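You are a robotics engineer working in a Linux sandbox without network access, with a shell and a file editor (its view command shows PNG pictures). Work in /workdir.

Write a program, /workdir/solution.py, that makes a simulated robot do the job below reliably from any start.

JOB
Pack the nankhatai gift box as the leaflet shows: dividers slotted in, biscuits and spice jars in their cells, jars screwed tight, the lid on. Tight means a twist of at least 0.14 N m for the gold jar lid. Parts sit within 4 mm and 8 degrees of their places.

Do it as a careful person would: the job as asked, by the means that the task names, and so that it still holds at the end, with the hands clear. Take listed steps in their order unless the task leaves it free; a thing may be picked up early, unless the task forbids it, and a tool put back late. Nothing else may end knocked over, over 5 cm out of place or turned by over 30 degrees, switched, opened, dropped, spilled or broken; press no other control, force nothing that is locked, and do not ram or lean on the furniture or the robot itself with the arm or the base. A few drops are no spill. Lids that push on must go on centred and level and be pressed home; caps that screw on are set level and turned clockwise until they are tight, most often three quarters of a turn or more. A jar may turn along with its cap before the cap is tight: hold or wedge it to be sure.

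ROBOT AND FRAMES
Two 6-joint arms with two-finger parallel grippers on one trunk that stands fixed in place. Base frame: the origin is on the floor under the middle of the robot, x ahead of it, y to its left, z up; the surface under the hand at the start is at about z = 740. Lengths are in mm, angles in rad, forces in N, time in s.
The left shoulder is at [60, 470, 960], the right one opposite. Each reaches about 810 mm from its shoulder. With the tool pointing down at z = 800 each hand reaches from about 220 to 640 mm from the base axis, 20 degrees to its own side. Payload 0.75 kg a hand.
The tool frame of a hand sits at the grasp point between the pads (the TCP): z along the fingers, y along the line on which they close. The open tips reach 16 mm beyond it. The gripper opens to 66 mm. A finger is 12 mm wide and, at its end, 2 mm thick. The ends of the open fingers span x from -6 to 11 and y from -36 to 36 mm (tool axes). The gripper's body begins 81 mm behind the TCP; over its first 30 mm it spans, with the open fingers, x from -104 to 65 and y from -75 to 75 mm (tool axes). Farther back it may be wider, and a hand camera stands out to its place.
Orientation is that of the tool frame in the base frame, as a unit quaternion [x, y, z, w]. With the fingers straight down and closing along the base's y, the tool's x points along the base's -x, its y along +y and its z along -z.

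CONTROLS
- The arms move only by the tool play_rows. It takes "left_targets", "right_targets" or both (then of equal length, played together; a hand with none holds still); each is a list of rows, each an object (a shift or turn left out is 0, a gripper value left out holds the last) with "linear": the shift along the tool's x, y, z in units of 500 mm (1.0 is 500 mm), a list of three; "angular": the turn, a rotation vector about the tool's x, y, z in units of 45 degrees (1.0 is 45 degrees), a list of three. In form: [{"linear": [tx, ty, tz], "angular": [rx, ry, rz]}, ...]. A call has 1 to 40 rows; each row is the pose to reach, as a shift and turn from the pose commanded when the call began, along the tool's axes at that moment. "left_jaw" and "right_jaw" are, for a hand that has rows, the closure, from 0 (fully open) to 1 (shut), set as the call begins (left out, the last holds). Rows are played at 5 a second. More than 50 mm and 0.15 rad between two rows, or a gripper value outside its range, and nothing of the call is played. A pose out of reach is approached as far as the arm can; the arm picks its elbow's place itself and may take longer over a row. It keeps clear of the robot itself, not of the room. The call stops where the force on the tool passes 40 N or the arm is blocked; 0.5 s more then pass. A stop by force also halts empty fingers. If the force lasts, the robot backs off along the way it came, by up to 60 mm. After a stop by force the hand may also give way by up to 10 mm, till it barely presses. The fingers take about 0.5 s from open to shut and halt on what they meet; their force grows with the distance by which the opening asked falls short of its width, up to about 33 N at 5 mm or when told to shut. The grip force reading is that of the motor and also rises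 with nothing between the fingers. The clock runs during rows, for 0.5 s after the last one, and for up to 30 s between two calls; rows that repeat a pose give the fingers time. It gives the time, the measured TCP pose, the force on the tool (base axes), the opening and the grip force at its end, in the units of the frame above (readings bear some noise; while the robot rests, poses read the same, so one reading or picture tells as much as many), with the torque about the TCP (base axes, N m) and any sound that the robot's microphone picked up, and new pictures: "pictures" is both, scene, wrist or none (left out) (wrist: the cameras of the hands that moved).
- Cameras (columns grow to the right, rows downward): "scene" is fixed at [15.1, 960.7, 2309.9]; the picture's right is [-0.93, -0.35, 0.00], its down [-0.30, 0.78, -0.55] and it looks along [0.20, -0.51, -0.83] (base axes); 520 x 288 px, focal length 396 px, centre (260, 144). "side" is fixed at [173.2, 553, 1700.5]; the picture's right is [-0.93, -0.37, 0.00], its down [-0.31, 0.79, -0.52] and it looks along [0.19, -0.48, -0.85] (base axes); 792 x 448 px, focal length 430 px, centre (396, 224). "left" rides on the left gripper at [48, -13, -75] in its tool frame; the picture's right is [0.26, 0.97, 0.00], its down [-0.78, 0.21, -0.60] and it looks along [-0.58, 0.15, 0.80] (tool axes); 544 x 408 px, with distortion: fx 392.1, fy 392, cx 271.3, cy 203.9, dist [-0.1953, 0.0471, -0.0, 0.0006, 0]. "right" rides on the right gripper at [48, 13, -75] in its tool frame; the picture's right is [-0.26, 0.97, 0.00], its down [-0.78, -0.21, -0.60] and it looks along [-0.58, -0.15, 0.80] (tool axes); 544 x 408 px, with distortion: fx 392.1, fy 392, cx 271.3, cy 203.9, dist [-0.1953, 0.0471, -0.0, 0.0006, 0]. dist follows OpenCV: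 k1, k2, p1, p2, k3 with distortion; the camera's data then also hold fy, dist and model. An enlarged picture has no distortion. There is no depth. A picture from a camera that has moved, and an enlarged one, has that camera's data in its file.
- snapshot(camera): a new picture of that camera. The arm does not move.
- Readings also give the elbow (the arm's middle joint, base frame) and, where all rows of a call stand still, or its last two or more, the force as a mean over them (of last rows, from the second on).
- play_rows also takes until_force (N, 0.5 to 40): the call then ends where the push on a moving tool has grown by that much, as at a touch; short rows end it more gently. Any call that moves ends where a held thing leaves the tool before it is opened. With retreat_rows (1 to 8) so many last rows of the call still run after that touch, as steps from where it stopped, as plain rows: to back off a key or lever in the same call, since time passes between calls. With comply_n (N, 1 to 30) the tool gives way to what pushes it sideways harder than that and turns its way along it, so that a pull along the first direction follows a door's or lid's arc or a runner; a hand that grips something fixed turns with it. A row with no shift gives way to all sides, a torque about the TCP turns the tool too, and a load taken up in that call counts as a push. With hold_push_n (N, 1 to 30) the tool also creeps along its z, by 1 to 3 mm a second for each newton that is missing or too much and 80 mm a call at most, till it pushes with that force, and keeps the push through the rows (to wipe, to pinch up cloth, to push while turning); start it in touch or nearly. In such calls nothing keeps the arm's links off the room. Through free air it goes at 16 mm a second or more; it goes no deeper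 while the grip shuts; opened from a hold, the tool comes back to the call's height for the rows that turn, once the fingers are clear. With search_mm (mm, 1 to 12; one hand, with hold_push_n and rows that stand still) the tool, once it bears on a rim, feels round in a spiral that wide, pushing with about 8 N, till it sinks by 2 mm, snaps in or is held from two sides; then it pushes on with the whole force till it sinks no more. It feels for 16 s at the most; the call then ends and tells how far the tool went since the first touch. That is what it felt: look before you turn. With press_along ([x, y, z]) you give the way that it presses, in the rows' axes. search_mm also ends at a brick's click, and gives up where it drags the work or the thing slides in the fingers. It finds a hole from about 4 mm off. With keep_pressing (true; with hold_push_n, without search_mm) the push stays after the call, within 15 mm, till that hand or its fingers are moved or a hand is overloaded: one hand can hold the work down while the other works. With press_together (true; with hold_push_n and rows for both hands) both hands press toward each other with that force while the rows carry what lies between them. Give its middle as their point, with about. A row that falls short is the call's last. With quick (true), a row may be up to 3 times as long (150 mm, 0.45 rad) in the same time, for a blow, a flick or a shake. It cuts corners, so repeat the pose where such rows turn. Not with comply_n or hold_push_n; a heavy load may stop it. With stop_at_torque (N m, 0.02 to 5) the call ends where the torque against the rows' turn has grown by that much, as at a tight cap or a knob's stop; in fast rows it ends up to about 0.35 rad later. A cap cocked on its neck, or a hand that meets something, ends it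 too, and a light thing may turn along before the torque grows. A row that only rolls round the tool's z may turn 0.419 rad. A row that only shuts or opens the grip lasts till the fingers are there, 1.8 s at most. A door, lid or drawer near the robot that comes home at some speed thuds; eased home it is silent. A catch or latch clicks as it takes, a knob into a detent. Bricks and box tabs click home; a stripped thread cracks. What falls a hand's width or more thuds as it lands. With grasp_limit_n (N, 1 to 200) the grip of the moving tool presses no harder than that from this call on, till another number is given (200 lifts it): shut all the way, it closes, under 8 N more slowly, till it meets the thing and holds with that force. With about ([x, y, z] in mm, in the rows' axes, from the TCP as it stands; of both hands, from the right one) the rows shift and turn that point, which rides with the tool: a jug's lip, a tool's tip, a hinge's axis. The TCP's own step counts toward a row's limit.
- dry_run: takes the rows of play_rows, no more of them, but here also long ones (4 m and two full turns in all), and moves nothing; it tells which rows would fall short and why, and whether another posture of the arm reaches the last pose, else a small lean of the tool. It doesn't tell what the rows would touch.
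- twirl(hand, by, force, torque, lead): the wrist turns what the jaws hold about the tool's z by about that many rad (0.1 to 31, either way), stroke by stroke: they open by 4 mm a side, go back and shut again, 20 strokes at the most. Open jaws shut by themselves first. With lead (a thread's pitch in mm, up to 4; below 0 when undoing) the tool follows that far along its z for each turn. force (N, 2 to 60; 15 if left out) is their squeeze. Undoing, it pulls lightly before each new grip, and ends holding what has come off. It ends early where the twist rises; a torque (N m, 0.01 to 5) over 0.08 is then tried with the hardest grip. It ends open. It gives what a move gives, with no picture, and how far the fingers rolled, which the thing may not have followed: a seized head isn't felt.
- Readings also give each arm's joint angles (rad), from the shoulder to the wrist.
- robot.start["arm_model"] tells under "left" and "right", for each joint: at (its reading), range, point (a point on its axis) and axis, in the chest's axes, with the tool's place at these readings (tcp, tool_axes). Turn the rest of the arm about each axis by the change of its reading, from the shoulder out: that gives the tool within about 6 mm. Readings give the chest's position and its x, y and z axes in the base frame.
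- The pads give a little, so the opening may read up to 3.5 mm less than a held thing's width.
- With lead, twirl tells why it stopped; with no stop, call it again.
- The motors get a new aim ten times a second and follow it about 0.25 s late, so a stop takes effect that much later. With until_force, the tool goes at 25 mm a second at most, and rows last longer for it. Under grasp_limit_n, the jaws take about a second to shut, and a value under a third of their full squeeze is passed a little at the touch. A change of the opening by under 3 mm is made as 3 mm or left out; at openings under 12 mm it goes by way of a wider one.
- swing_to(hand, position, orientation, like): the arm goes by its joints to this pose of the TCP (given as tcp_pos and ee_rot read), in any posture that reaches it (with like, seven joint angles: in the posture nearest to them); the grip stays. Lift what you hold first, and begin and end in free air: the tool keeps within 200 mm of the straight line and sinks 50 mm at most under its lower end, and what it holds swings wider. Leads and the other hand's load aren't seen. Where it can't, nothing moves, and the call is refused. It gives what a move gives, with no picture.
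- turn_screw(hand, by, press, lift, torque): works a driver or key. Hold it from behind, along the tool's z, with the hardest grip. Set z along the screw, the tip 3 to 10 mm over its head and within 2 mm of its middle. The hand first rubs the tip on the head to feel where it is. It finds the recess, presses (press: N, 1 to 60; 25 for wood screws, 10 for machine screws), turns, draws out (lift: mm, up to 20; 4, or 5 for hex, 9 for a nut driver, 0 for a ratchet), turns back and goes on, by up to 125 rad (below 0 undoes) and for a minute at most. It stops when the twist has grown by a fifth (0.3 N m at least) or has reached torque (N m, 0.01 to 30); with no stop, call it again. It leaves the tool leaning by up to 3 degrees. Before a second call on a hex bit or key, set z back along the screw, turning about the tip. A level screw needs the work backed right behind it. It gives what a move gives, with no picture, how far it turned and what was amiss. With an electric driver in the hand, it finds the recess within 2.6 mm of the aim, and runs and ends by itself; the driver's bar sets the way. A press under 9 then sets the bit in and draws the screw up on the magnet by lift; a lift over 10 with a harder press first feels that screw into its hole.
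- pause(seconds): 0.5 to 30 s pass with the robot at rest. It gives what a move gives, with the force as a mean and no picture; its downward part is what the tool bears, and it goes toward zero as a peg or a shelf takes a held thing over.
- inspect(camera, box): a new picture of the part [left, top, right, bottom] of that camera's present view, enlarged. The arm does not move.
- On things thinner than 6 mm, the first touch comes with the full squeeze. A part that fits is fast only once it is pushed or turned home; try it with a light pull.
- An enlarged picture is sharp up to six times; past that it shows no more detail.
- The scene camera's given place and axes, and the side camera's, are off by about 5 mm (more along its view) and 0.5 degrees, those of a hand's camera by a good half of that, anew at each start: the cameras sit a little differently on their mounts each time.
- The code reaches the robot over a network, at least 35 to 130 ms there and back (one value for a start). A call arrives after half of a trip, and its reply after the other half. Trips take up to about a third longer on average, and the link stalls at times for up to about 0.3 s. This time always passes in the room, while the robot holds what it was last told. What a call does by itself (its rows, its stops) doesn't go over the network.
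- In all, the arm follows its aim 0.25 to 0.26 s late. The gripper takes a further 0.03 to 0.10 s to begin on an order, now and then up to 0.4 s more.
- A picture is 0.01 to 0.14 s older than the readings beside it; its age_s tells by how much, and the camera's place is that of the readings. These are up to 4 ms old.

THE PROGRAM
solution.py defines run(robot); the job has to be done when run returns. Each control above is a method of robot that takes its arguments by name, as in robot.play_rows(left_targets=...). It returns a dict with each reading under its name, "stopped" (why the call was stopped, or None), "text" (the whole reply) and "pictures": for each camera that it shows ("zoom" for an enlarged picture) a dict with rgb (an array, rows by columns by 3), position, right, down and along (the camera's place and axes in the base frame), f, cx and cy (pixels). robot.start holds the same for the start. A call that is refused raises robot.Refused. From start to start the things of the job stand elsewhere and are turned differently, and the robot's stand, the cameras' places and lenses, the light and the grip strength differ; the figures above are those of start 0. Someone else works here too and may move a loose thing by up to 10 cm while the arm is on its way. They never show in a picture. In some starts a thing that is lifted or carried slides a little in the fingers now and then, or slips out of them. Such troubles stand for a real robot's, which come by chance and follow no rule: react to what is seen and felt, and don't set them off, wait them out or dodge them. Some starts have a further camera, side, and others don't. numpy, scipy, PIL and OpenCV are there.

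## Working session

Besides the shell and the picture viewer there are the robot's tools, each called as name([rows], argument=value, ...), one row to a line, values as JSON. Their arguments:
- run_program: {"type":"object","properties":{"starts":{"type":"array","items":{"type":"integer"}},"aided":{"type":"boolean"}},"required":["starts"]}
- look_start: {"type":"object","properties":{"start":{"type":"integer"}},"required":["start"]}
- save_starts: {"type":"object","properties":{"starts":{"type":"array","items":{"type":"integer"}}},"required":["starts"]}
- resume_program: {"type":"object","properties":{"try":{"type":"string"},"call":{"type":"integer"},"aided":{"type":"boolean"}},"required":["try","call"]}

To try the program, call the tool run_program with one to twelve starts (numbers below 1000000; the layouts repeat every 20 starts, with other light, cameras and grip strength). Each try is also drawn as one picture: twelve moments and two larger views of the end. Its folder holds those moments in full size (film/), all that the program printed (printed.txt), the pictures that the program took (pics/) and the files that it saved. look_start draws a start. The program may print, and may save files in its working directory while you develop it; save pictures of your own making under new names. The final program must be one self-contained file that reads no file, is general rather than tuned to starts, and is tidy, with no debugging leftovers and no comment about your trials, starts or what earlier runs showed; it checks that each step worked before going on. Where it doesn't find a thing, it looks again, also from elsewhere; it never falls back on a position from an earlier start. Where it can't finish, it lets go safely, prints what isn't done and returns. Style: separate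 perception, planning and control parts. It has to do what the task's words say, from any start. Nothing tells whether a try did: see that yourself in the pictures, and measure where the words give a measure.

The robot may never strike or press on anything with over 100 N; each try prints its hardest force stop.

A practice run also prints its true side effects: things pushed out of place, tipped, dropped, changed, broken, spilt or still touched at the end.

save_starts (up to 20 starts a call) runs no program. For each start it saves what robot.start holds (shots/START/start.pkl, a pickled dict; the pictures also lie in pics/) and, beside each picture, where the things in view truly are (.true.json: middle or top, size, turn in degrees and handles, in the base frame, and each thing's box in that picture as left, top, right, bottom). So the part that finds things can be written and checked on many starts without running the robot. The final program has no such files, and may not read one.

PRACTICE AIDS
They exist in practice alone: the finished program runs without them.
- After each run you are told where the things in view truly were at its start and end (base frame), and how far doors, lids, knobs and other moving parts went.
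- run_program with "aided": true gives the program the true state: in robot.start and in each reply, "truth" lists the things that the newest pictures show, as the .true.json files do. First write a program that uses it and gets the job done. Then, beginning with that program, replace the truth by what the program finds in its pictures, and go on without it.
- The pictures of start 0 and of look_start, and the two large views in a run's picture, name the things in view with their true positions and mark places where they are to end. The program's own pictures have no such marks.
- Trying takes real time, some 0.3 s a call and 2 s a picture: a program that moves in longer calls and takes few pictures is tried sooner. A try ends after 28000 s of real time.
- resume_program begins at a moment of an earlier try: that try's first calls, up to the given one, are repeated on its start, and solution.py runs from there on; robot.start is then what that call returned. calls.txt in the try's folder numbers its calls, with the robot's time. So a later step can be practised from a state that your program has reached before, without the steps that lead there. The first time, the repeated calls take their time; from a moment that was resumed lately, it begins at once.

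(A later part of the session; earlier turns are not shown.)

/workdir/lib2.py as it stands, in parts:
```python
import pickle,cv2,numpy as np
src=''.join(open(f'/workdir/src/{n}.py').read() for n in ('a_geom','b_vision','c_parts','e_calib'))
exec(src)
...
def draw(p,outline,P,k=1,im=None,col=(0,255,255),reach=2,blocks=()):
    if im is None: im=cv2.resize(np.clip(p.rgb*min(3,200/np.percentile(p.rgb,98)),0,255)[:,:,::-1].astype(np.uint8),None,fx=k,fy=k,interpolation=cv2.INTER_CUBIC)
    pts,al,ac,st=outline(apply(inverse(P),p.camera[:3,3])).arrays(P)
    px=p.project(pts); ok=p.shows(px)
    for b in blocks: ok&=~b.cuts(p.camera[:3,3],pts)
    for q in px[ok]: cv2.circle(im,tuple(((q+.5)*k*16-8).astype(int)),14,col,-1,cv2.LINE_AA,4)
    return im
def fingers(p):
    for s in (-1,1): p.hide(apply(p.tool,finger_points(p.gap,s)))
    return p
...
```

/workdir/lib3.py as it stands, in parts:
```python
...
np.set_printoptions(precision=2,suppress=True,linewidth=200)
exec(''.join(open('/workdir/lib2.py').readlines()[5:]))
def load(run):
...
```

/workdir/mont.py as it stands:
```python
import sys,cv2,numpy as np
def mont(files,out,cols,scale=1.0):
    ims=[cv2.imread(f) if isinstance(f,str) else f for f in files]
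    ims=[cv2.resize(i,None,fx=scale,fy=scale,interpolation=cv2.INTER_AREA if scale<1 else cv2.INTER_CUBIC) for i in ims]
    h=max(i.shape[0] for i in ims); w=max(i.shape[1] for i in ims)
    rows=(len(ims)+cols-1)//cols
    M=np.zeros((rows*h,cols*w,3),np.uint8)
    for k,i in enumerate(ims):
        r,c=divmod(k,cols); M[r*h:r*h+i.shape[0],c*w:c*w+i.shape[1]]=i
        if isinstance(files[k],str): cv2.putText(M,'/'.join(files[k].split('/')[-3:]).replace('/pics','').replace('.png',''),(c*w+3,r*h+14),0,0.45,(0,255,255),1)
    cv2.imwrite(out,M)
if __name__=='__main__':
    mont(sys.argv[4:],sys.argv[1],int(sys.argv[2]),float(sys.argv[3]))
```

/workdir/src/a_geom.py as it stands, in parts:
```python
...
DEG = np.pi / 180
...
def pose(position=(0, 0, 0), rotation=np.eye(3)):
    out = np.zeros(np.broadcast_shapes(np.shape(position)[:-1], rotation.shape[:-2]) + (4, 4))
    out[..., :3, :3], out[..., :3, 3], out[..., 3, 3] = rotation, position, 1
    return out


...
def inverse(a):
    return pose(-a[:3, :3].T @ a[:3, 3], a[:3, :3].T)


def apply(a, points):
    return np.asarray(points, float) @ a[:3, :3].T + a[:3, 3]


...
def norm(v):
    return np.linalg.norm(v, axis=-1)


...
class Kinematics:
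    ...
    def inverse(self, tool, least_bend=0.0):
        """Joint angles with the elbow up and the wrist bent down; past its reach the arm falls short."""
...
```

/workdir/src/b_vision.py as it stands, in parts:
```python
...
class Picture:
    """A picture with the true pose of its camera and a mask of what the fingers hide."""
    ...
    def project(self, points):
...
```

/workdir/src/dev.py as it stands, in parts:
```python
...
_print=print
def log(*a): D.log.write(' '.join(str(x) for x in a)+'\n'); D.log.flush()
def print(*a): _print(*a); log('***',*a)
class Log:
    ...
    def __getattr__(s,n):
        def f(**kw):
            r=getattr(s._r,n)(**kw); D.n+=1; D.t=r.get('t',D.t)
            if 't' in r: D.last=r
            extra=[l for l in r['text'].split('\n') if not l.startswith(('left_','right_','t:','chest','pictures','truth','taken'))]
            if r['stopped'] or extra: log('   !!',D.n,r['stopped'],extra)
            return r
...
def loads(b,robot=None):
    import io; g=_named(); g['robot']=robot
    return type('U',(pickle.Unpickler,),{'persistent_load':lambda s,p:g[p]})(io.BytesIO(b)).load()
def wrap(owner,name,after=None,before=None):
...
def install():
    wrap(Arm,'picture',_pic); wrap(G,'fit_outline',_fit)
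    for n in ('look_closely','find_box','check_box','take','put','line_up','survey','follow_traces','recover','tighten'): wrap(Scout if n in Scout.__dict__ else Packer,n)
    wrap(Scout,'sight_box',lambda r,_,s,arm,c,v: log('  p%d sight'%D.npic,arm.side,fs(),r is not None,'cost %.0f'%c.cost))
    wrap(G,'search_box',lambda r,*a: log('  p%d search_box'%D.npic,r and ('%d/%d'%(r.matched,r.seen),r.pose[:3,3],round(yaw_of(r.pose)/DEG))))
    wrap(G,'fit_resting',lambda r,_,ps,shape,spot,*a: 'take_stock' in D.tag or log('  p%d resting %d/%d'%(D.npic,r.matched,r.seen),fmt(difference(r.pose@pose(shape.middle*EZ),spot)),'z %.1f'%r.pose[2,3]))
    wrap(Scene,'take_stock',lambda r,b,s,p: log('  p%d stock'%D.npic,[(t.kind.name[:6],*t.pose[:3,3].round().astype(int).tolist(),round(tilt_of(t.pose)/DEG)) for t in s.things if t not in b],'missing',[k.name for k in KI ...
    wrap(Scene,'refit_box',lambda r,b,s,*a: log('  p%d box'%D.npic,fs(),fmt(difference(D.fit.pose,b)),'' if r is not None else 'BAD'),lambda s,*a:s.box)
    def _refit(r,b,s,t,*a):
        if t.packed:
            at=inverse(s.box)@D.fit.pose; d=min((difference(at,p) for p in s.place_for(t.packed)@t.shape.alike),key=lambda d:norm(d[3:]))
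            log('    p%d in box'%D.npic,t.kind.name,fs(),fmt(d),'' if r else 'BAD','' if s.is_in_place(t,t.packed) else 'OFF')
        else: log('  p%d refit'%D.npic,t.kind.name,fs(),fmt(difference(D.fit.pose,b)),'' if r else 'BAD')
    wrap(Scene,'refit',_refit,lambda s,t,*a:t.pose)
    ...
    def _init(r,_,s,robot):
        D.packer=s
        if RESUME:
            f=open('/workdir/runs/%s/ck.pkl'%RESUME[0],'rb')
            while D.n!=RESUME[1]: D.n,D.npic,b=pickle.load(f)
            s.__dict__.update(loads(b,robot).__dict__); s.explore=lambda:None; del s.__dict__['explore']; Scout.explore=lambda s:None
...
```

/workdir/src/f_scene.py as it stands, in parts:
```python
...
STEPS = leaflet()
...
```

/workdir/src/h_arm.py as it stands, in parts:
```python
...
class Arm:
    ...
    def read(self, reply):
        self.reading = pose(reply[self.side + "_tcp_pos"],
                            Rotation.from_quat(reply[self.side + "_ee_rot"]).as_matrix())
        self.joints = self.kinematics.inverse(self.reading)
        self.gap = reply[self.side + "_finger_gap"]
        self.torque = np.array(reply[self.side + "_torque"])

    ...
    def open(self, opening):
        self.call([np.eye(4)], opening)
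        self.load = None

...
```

run_program(starts=[0])

```text
start 0: the program crashed; ended at 674 s after 387 calls; force stops 0; side effects: none; picture: runs/028_start0/film.png
truly, at the start (base frame, mm): gift box middle [434.0, 25.0, 753.0], turned -77.0 degrees; long divider middle [480.0, 300.0, 758.0], turned -90.0 degrees; long divider middle [520.0, 300.0, 758.0], turned -90.0 degrees; short divider middle [560.0, 300.0, 758.0], turned -90.0 degrees; short divider middle [600.0, 300.0, 758.0], turned -90.0 degrees; square saffron jar middle [415.0, 373.0, 770.0], turned -23.0 degrees; square pistachio jar middle [429.0, 249.0, 770.0], turned -77.0 degrees; square clove jar middle [518.0, 474.0, 762.0], turned 68.0 degrees; cardamom biscuit case middle [315.0, -338.0, 764.0], turned 177.0 degrees; rose biscuit case middle [288.0, -155.0, 764.0], turned -90.0 degrees; cocoa biscuit case middle [375.0, -438.0, 756.0], turned -171.0 degrees; cocoa biscuit case middle [360.0, -158.0, 764.0], turned 47.0 degrees; rose biscuit case middle [387.0, -337.0, 764.0], turned -90.0 degrees; cardamom biscuit case middle [317.0, -255.0, 764.0], turned -90.0 degrees; gift box lid middle [532.0, -255.0, 786.0], turned -90.0 degrees; gold jar lid middle [328.0, 417.0, 754.0], turned -39.0 degrees
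truly, at the end (base frame, mm): gift box middle [363.0, 58.0, 753.0], turned -90.0 degrees; long divider middle [334.0, 58.0, 756.0], turned -90.0 degrees; long divider middle [391.0, 57.0, 756.0], turned -90.0 degrees; short divider middle [543.0, 307.0, 754.0], turned -90.0 degrees; short divider middle [363.0, 89.0, 756.0], turned 0.0 degrees; square saffron jar middle [412.0, 373.0, 770.0], turned -23.0 degrees; square pistachio jar middle [426.0, 249.0, 770.0], turned -77.0 degrees; square clove jar middle [518.0, 474.0, 762.0], turned 68.0 degrees; cardamom biscuit case middle [315.0, -338.0, 764.0], turned 177.0 degrees; rose biscuit case middle [288.0, -155.0, 764.0], turned -90.0 degrees; cocoa biscuit case middle [375.0, -438.0, 756.0], turned -171.0 degrees; cocoa biscuit case middle [360.0, -158.0, 764.0], turned 47.0 degrees; rose biscuit case middle [387.0, -337.0, 764.0], turned -90.0 degrees; cardamom biscuit case middle [317.0, -255.0, 764.0], turned -90.0 degrees; gift box lid middle [532.0, -255.0, 786.0], turned -90.0 degrees; gold jar lid middle [325.0, 418.0, 754.0], turned -39.0 degrees
 line 1689, in locate
    raise Trouble(f"the {thing.kind.name} is no longer where it was")
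<run_path>.Trouble: the short divider is no longer where it was

During handling of the above exception, another exception occurred:

Traceback (most recent call last):
  File "solution.py", line 2036, in run
    _run(Log(robot)); log('END calls',D.n,'pics',D.npic,'t %.0f'%D.t,'real %.0f'%(time.time()-D.t0))
    ~~~~^^^^^^^^^^^^
  File "solution.py", line 1937, in run
    packer.work()
    ~~~~~~~~~~~^^
  File "solution.py", line 1726, in work
    self.recover()
    ~~~~~~~~~~~~^^
  File "solution.py", line 1984, in w
    r=fn(*a,**k)
  File "solution.py", line 1929, in recover
    self.follow_traces()
    ~~~~~~~~~~~~~~~~~~^^
  File "solution.py", line 1984, in w
    r=fn(*a,**k)
  File "solution.py", line 1653, in follow_traces
    self.scene.take_stock([self.look(self.nearest_arm(trace), trace, 340, out, aside)])
    ~~~~~~~~~~~~~~~~~~~~~^^^^^^^^^^^^^^^^^^^^^^^^^^^^^^^^^^^^^^^^^^^^^^^^^^^^^^^^^^^^^^
  File "solution.py", line 1984, in w
    r=fn(*a,**k)
  File "solution.py", line 1065, in take_stock
    fits = [fit_resting(clearest(pictures, spot[:3, 3], 4), kind.shape, spot, self.screens())
            ~~~~~~~~~~~^^^^^^^^^^^^^^^^^^^^^^^^^^^^^^^^^^^^^^^^^^^^^^^^^^^^^^^^^^^^^^^^^^^^^^
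  File "solution.py", line 1984, in w
    r=fn(*a,**k)
  File "solution.py", line 786, in fit_resting
    return best_fit(pictures, shape.outline, guesses, UPRIGHT, reaches[1:], blocks)
  File "solution.py", line 742, in best_fit
    fits = [fit_outline(pictures, outline, guess, spread, reaches, blocks) for guess in guesses]
            ~~~~~~~~~~~^^^^^^^^^^^^^^^^^^^^^^^^^^^^^^^^^^^^^^^^^^^^^^^^^^^
  File "solution.py", line 1984, in w
    r=fn(*a,**k)
  File "solution.py", line 372, in fit_outline
    gain, distance = np.vstack([p[0] for p in parts]), np.concatenate([p[1] for p in parts])
                     ~~~~~~~~~^^^^^^^^^^^^^^^^^^^^^^^
ValueError: need at least one array to concatenate
```

```bash
cd /workdir; grep -v "sight\|resting .* z 7[0-9][0-9].[0-9]XX" runs/028_start0/dev.txt | awk '/stock/{s=1} s' | cut -c1-260 | head -120
```

```text
  p41 stock [('box li', 531, -254, 749, 0), ('long d', 480, 301, 747, 0), ('long d', 520, 301, 747, 0), ('short ', 600, 301, 749, 0), ('short ', 560, 301, 747, 0), ('saffro', 415, 374, 749, 0), ('pistac', 429, 250, 750, 0), ('clove ', 518, 476, 742, 6), ('jar 
STEP 1 long divider in its place call 86 t 133 real 156
  locate left long divider [480.2 301.1 747.3]
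   !! 87 None ["right joints allow a turn about the tool's z of: [2.967, -2.967]"]
   !! 88 None ["left joints allow a turn about the tool's z of: [3.316, -2.618]"]
  p42 resting 100/111 [-0.4 -0.3 -0.2 0.0 -0.0 0.3] z 747.1
   !! 90 None ["left joints allow a turn about the tool's z of: [1.745, -4.189]"]
  p43 refit long divider 24/28 [0.0 -3.0 0.7 0.2 0.1 -0.1] 
   !! 92 None ["left joints allow a turn about the tool's z of: [1.745, -4.189]"]
     move c92 [-1.1 1.7 -0.8 0.1 0.1 -0.2] e1.66 tilt 0 gap 19.9
   !! 93 None ["left joints allow a turn about the tool's z of: [1.745, -4.189]"]
     move c93 [-1.3 -0.8 -0.8 -0.2 0.5 0.1] e1.66 tilt 0 gap 19.9
   !! 94 None ["left joints allow a turn about the tool's z of: [1.745, -4.189]"]
     shut c94 1.7 [0.4 -0.1 -0.1 -0.0 -0.2 -0.0]
   !! 95 None ["left joints allow a turn about the tool's z of: [1.745, -4.189]"]
     move c95 [1.1 -0.2 -1.0 0.0 -0.3 0.1] e1.65 tilt 0 gap 1.7
   !! 96 None ["left joints allow a turn about the tool's z of: [2.618, -3.491]"]
  p44 held 11/15 [0.2 0.1 -0.0 -0.1 1.1 0.1] BAD
  p44 box 40/40 [0.1 -0.3 -0.1 -0.0 -0.0 0.1] 
   !! 98 None ["left joints allow a turn about the tool's z of: [2.618, -3.316]"]
     move c98 [1.2 1.2 -0.4 0.0 -0.0 0.1] e1.01 tilt 0 gap 1.7
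   !! 99 None ["left joints allow a turn about the tool's z of: [2.618, -3.316]"]
     move c99 [2.6 0.2 7.4 -0.4 -0.4 0.4] e1.02 tilt 0 gap 1.7
  lower False [2.9 0.1 18.5 -0.4 -0.4 0.4]
*** The long divider has caught on something.
   !! 100 None ["left joints allow a turn about the tool's z of: [2.618, -3.316]"]
   !! 101 None ["left joints allow a turn about the tool's z of: [2.618, -3.316]"]
   !! 102 None ["left joints allow a turn about the tool's z of: [2.618, -3.491]"]
  p45 held 11/15 [0.3 0.1 -0.3 -0.0 2.4 0.1] BAD
  p45 box 45/45 [0.3 -0.3 0.0 0.0 -0.0 0.0] 
   !! 104 None ["left joints allow a turn about the tool's z of: [2.618, -3.491]"]
     move c104 [0.3 -0.9 1.8 0.2 0.0 0.1] e1.00 tilt 0 gap 1.7
   !! 105 None ["left joints allow a turn about the tool's z of: [2.618, -3.491]"]
     move c105 [0.5 -2.3 4.3 -0.6 -0.3 0.0] e1.01 tilt 0 gap 1.7
   !! 106 None ["left joints allow a turn about the tool's z of: [2.618, -3.491]"]
     move c106 [-0.2 -1.5 1.4 -0.6 -0.5 -0.2] e1.03 tilt 0 gap 1.7
   !! 107 None ["left joints allow a turn about the tool's z of: [2.618, -3.491]"]
     press 5 [-0.2 0.2 -2.5 0.2 0.1 0.0] [1.6, -1.6, 9.5]
  lower True [-0.2 -1.5 -1.0 -0.4 -0.4 -0.2]
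   !! 108 None ["left joints allow a turn about the tool's z of: [2.618, -3.491]"]
   !! 109 None ["left joints allow a turn about the tool's z of: [2.618, -3.491]"]
   !! 110 None ["left joints allow a turn about the tool's z of: [2.618, -3.491]"]
   !! 111 None ["left joints allow a turn about the tool's z of: [2.967, -2.967]"]
  p46 box 313/356 [-0.8 1.1 0.2 0.0 0.0 -0.2] 
    p46 in box long divider 68/79 [3.4 0.2 -0.0 0.5 -1.7 -0.4]  
STEP 0 long divider in its place call 112 t 199 real 220
  locate left long divider [520.1 301.1 747.2]
   !! 113 None ["left joints allow a turn about the tool's z of: [3.316, -2.618]"]
  p47 resting 97/111 [-0.7 0.2 0.4 -0.0 -0.0 0.3] z 747.6
   !! 115 None ["left joints allow a turn about the tool's z of: [1.745, -4.363]"]
  p48 refit long divider 22/30 [0.1 -1.4 0.6 0.1 0.1 0.1] 
   !! 117 None ["left joints allow a turn about the tool's z of: [1.745, -4.363]"]
     move c117 [-0.6 0.9 -0.5 0.1 0.1 -0.1] e1.51 tilt 6 gap 19.5
   !! 118 None ["left joints allow a turn about the tool's z of: [1.745, -4.363]"]
     move c118 [-1.1 0.6 -0.2 0.1 0.4 0.2] e1.51 tilt 6 gap 19.5
   !! 119 None ["left joints allow a turn about the tool's z of: [1.745, -4.363]"]
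     shut c119 1.7 [-0.0 0.1 -0.3 -0.0 0.0 -0.0]
   !! 120 None ["left joints allow a turn about the tool's z of: [1.745, -4.363]"]
     move c120 [-0.6 0.2 -2.7 0.1 -0.0 0.1] e1.51 tilt 6 gap 1.7
   !! 121 None ["left joints allow a turn about the tool's z of: [2.443, -3.491]"]
  p49 held 12/15 [-1.2 0.1 -0.3 -0.1 0.7 0.0] 
  p49 box 70/72 [0.2 0.2 0.2 -0.0 -0.1 0.0] 
   !! 123 None ["left joints allow a turn about the tool's z of: [2.443, -3.491]"]
     move c123 [0.7 -0.0 -0.3 -0.1 0.0 0.1] e0.98 tilt 7 gap 1.7
   !! 124 None ["left joints allow a turn about the tool's z of: [2.443, -3.491]"]
     move c124 [-0.1 -1.6 1.5 -0.3 -0.1 -0.0] e0.99 tilt 7 gap 1.7
   !! 125 None ["left joints allow a turn about the tool's z of: [2.443, -3.491]"]
     move c125 [0.5 -1.7 2.8 -0.2 0.0 -0.1] e0.98 tilt 7 gap 1.7
   !! 126 None ["left joints allow a turn about the tool's z of: [2.443, -3.491]"]
     press 5 [-0.7 0.5 -3.5 0.2 -0.3 0.1] [-2.6, 1.8, 10.3]
  lower True [-0.1 -1.2 -0.7 -0.1 -0.3 0.0]
   !! 127 None ["left joints allow a turn about the tool's z of: [2.443, -3.491]"]
   !! 128 None ["left joints allow a turn about the tool's z of: [2.443, -3.491]"]
   !! 129 None ["left joints allow a turn about the tool's z of: [2.443, -3.491]"]
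   !! 130 None ["left joints allow a turn about the tool's z of: [2.967, -2.967]"]
  p50 box 378/463 [-0.3 0.7 0.1 -0.0 -0.1 0.0] 
    p50 in box long divider 63/78 [7.5 0.0 0.9 0.4 -1.5 -0.2]  OFF
   !! 132 None ["left joints allow a turn about the tool's z of: [4.189, -1.745]"]
  p51 box 411/476 [-0.4 -0.1 -0.2 -0.0 -0.1 -0.2] 
    p51 in box long divider 84/103 [5.7 -0.2 -0.1 -0.4 -2.4 -0.9]  OFF
*** Trouble: the left hand has no place to look from.
   !! 134 None ["left joints allow a turn about the tool's z of: [4.189, -1.745]"]
   !! 135 None ["left joints allow a turn about the tool's z of: [4.189, -1.745]"]
   !! 136 None ["right joints allow a turn about the tool's z of: [2.967, -2.967]"]
   !! 137 None ["right joints allow a turn about the tool's z of: [2.967, -2.967]"]
   !! 138 None ["left joints allow a turn about the tool's z of: [2.967, -2.967]"]
  p52 box 377/464 [-0.1 0.0 0.1 0.0 -0.1 0.1] 
    p52 in box long divider 62/81 [4.3 0.1 0.4 0.3 -3.6 -0.5]  OFF
   !! 140 None ["left joints allow a turn about the tool's z of: [4.189, -1.745]"]
  p53 box 402/464 [0.4 0.4 -0.1 0.0 -0.1 -0.2] 
    p53 in box long divider 84/107 [6.4 -0.2 -0.2 -0.4 -2.7 -0.9]  OFF
*** More trouble: the left hand has no place to look from.
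STEP 3 short divider in its place call 141 t 248 real 286
  locate left short divider [560.  301.  747.3]
   !! 142 None ["left joints allow a turn about the tool's z of: [3.316, -2.618]"]
  p54 resting 104/108 [-1.9 0.5 1.2 -0.0 -0.0 0.2] z 748.5
   !! 144 None ["left joints allow a turn about the tool's z of: [1.745, -4.189]"]
  p55 refit short divider 30/33 [-0.4 -5.4 0.7 0.1 0.1 -0.1] 
   !! 146 None ["left joints allow a turn about the tool's z of: [1.745, -4.189]"]
  p56 refit short divider 30/31 [0.0 -5.0 0.6 0.2 -0.0 0.1] 
   !! 148 None ["left joints allow a turn about the tool's z of: [1.745, -4.189]"]
  p57 refit short divider 31/32 [-0.3 -5.5 0.6 0.2 -0.0 0.1] 
*** Trouble: the short divider isn't seen clearly.
   !! 150 None ["left joints allow a turn about the tool's z of: [1.745, -4.189]"]
   !! 151 None ["left joints allow a turn about the tool's z of: [1.745, -4.189]"]
   !! 152 None ["left joints allow a turn about the tool's z of: [1.745, -4.189]"]
   !! 153 None ["right joints allow a turn about the tool's z of: [2.967, -2.967]"]
   !! 154 None ["right joints allow a turn about the tool's z of: [2.967, -2.967]"]
   !! 155 None ["left joints allow a turn about the tool's z of: [2.967, -2.967]"]
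  p58 box 361/456 [-0.5 -0.5 0.1 -0.1 0.0 0.2] 
    p58 in box long divider 62/87 [10.1 0.0 0.5 0.1 -1.9 -0.2]  OFF
   !! 157 None ["left joints allow a turn about the tool's z of: [4.189, -1.745]"]
  p59 box 389/459 [0.4 0.6 0.1 0.0 -0.1 0.0] 
    p59 in box long divider 83/101 [9.2 -0.4 0.7 -0.2 2.3 0.8]  OFF
*** More trouble: the left hand has no place to look from.
STEP 3 short divider in its place call 158 t 280 real 383
  locate left short divider [557.3 285.6 750.4]
   !! 159 None ["left joints allow a turn about the tool's z of: [3.491, -2.618]"]
  p60 resting 75/108 [-0.4 10.4 0.2 0.0 -0.0 -0.0] z 750.6
   !! 161 None ["left joints allow a turn about the tool's z of: [1.745, -4.189]"]
```

```bash
cd /workdir; sed -i "s/'truth','taken'))/'truth','taken','left joints','right joints'))/" src/dev.py; sed -i "s/'take_stock' in D.tag or log/'take_stock' in D.tag or log/" src/dev.py
cat > lib4.py <<'E'
import pickle,cv2,numpy as np,glob,time,io,sys
exec(''.join(open(f'/workdir/src/{n}.py').read() for n in ('a_geom','b_vision','c_parts','d_find','e_calib','f_scene','g_plan','h_arm','i_job')))
from mont import mont
np.set_printoptions(precision=1,suppress=True,linewidth=200)
_l=open('/workdir/lib2.py').read(); exec(_l[_l.index('def ray'):_l.index('def log(')])
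def fmt(d): return '['+' '.join('%.1f'%v for v in np.r_[d[:3],d[3:]/DEG])+']'
def loads(b):
    g=dict(globals()); g.update({'STEP%d'%i:s for i,s in enumerate(STEPS)}); g['robot']=None
    return type('U',(pickle.Unpickler,),{'persistent_load':lambda s,p:g[p]})(io.BytesIO(b)).load()
def rundir(r): return glob.glob('/workdir/runs/%03d_*'%r)[0] if isinstance(r,int) else '/workdir/runs/'+r
def raw(r):
    f=open(rundir(r)+'/pics.pkl','rb'); out={}
    while 1:
        try: v=pickle.load(f); out[v[0]]=v
        except EOFError: return out
def getpic(v):
    n,tag,side,q,cam,cast,tool,gap,st=v; q=dict(q); q['rgb']=cv2.imdecode(np.frombuffer(q['rgb'],np.uint8),1)
    p=Picture(q,cam,cast); p.n=n; p.tag=tag; p.side=side; p.tool=tool; p.gap=gap; p.scene,p.load=loads(st); return fingers(p)
def overlay(p,k=1.5,things=True):
    sc=p.scene; im=draw(p,box_outline,sc.box if sc.box is not None else np.eye(4),k,col=(255,255,0))
    for t in sc.things if things else []:
        P=p.tool@inverse(p.load.hold) if p.load and p.load.thing is t else t.pose
        if (P[:3,3]-p.camera[:3,3])@p.camera[:3,2]>30: draw(p,t.shape.outline,P,k,im,(0,255,0))
    cv2.putText(im,str(p.n),(5,20),0,.7,(0,255,255),2); return im
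def sheet(ims,cols,name='v/o.png'):
    h=max(i.shape[0] for i in ims); w=max(i.shape[1] for i in ims); rows=-(-len(ims)//cols); out=np.zeros((rows*h,cols*w,3),np.uint8)
    for i,m in enumerate(ims): out[i//cols*h:i//cols*h+m.shape[0],i%cols*w:i%cols*w+m.shape[1]]=m
    cv2.imwrite('/workdir/'+name,out)
E
cat > show.py <<'E'
from lib4 import *
r=sys.argv[1]; R=raw(int(r) if r.isdigit() else r); ns=[int(x) for x in sys.argv[2:]]
sheet([overlay(getpic(R[n]),1.5 if len(ns)<=4 else 1) for n in ns],2 if len(ns)<=4 else 3)
E
python3 show.py 28 55 44 50 51
```

```text
(no output)
```

View /workdir/v/o.png

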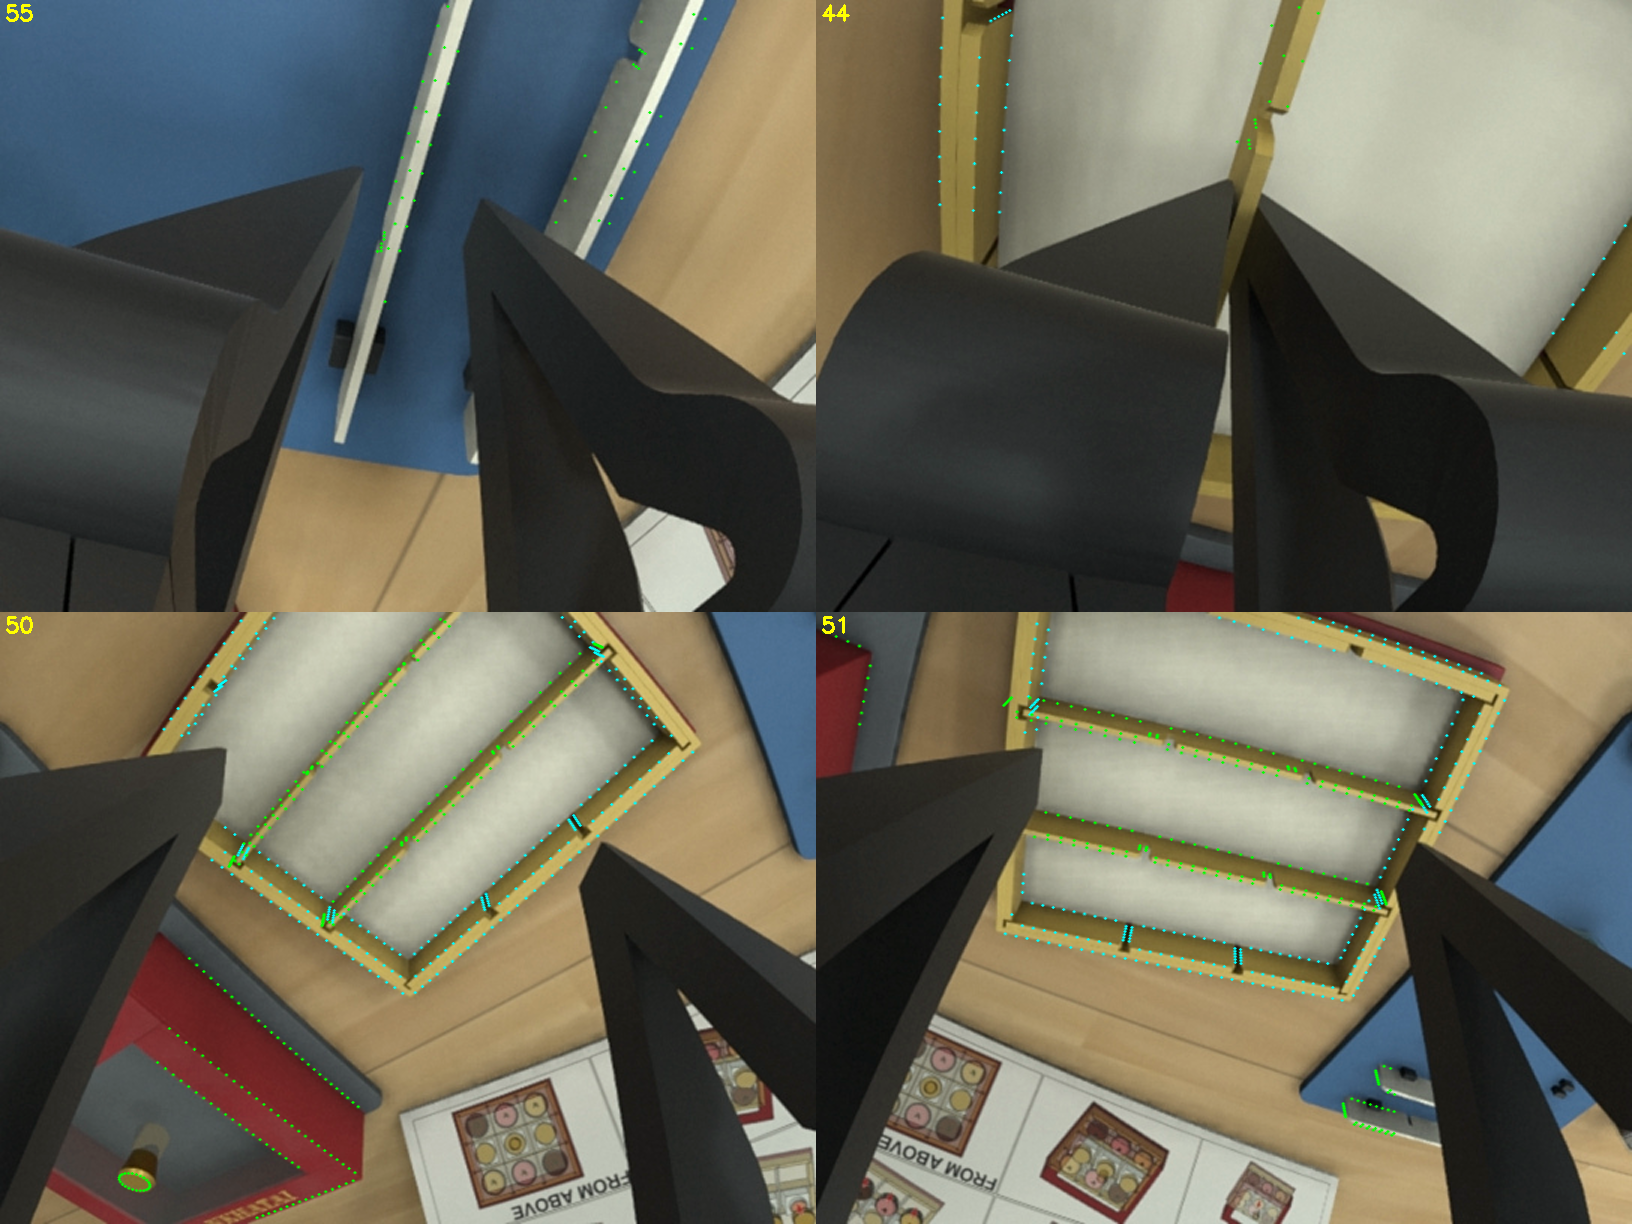

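```bash
cd /workdir; grep -E "held|lower|SLIDE|STEP|Trouble|caught" runs/028_start0/dev.txt | sed -n '12,60p' | cut -c1-140; cat > t40.py <<'E'
from lib4 import *
R=raw(28); ims=[]
for n,v in R.items():
    if 'line_up' in v[1] or n in (55,43):
        p=getpic(v)
        if p.load: P=p.tool@inverse(p.load.hold)
        else: P=min(p.scene.things,key=lambda t:norm(t.pose[:3,3]-p.tool[:3,3])).pose
        e=apply(inverse(P),p.camera[:3,3]); c=p.project(apply(P,[np.sign(e[0])*30,0,10])); x,y=int(c[0]),int(c[1]); x=np.clip(x-50,0,444); y=np.clip(y-50,0,308)
        im=cv2.resize(p.rgb[y:y+100,x:x+100,::-1].astype(np.uint8),None,fx=4,fy=4,interpolation=cv2.INTER_CUBIC); cv2.putText(im,str(n),(5,20),0,.7,(0,255,255),2); ims.append(im)
sheet(ims[:8],4)
E
python3 t40.py
```

```text
*** Trouble: the short divider isn't seen clearly.
STEP 3 short divider in its place call 158 t 280 real 383
*** Trouble: the short divider isn't seen clearly.
STEP 3 short divider in its place call 175 t 313 real 473
*** Trouble: the short divider isn't seen clearly.
STEP 3 short divider in its place call 192 t 344 real 561
*** Trouble: the short divider isn't seen clearly.
STEP 3 short divider in its place call 209 t 376 real 650
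*** Trouble: the short divider isn't seen clearly.
STEP 3 short divider in its place call 226 t 408 real 742
  p86 held 12/16 [-3.4 -0.5 3.0 -0.4 -0.1 -0.1] 
  p87 held 11/16 [-0.4 0.0 0.4 -0.1 0.9 0.0] BAD
  lower False [2.7 -0.4 19.0 -0.5 -0.5 -0.0]
*** The short divider has caught on something.
  p88 held 10/15 [-0.7 -0.0 -0.2 0.0 3.1 0.1] BAD
  lower False [1.7 -0.4 18.9 -0.1 -0.3 0.2]
*** The short divider has caught on something.
  p89 held 11/15 [-0.7 -0.0 -0.0 0.0 3.5 0.2] BAD
  lower False [0.4 -1.6 19.3 -0.3 -0.2 -0.0]
*** The short divider has caught on something.
  p90 held 11/14 [-0.4 0.1 0.1 -0.0 2.8 0.2] BAD
  lower False [0.9 -1.3 18.4 -0.4 -0.2 0.2]
*** The short divider has caught on something.
  p91 held 12/15 [-0.9 0.0 0.2 0.0 3.2 0.2] 
  p92 held 11/16 [-0.5 -0.0 0.9 -0.0 0.8 0.1] BAD
  lower False [1.6 -0.4 19.0 -0.0 -0.1 0.1]
*** The short divider has caught on something.
*** Trouble: the short divider won't go in.
STEP 3 short divider in its place call 280 t 496 real 976
*** Trouble: the short divider is no longer where it was.
STEP 3 short divider in its place call 292 t 516 real 999
  p101 held 8/16 [0.2 -0.0 -0.6 0.0 0.6 0.0] BAD
  lower True [-0.1 0.1 -0.1 0.1 0.0 0.1]
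*** Trouble: the left hand has no place to look from.
STEP 2 short divider in its place call 322 t 579 real 1060
SLIDE left [433.2  27.9] -78 -> [360.  60.] -90 8
*** Trouble: the short divider is no longer where it was.
```

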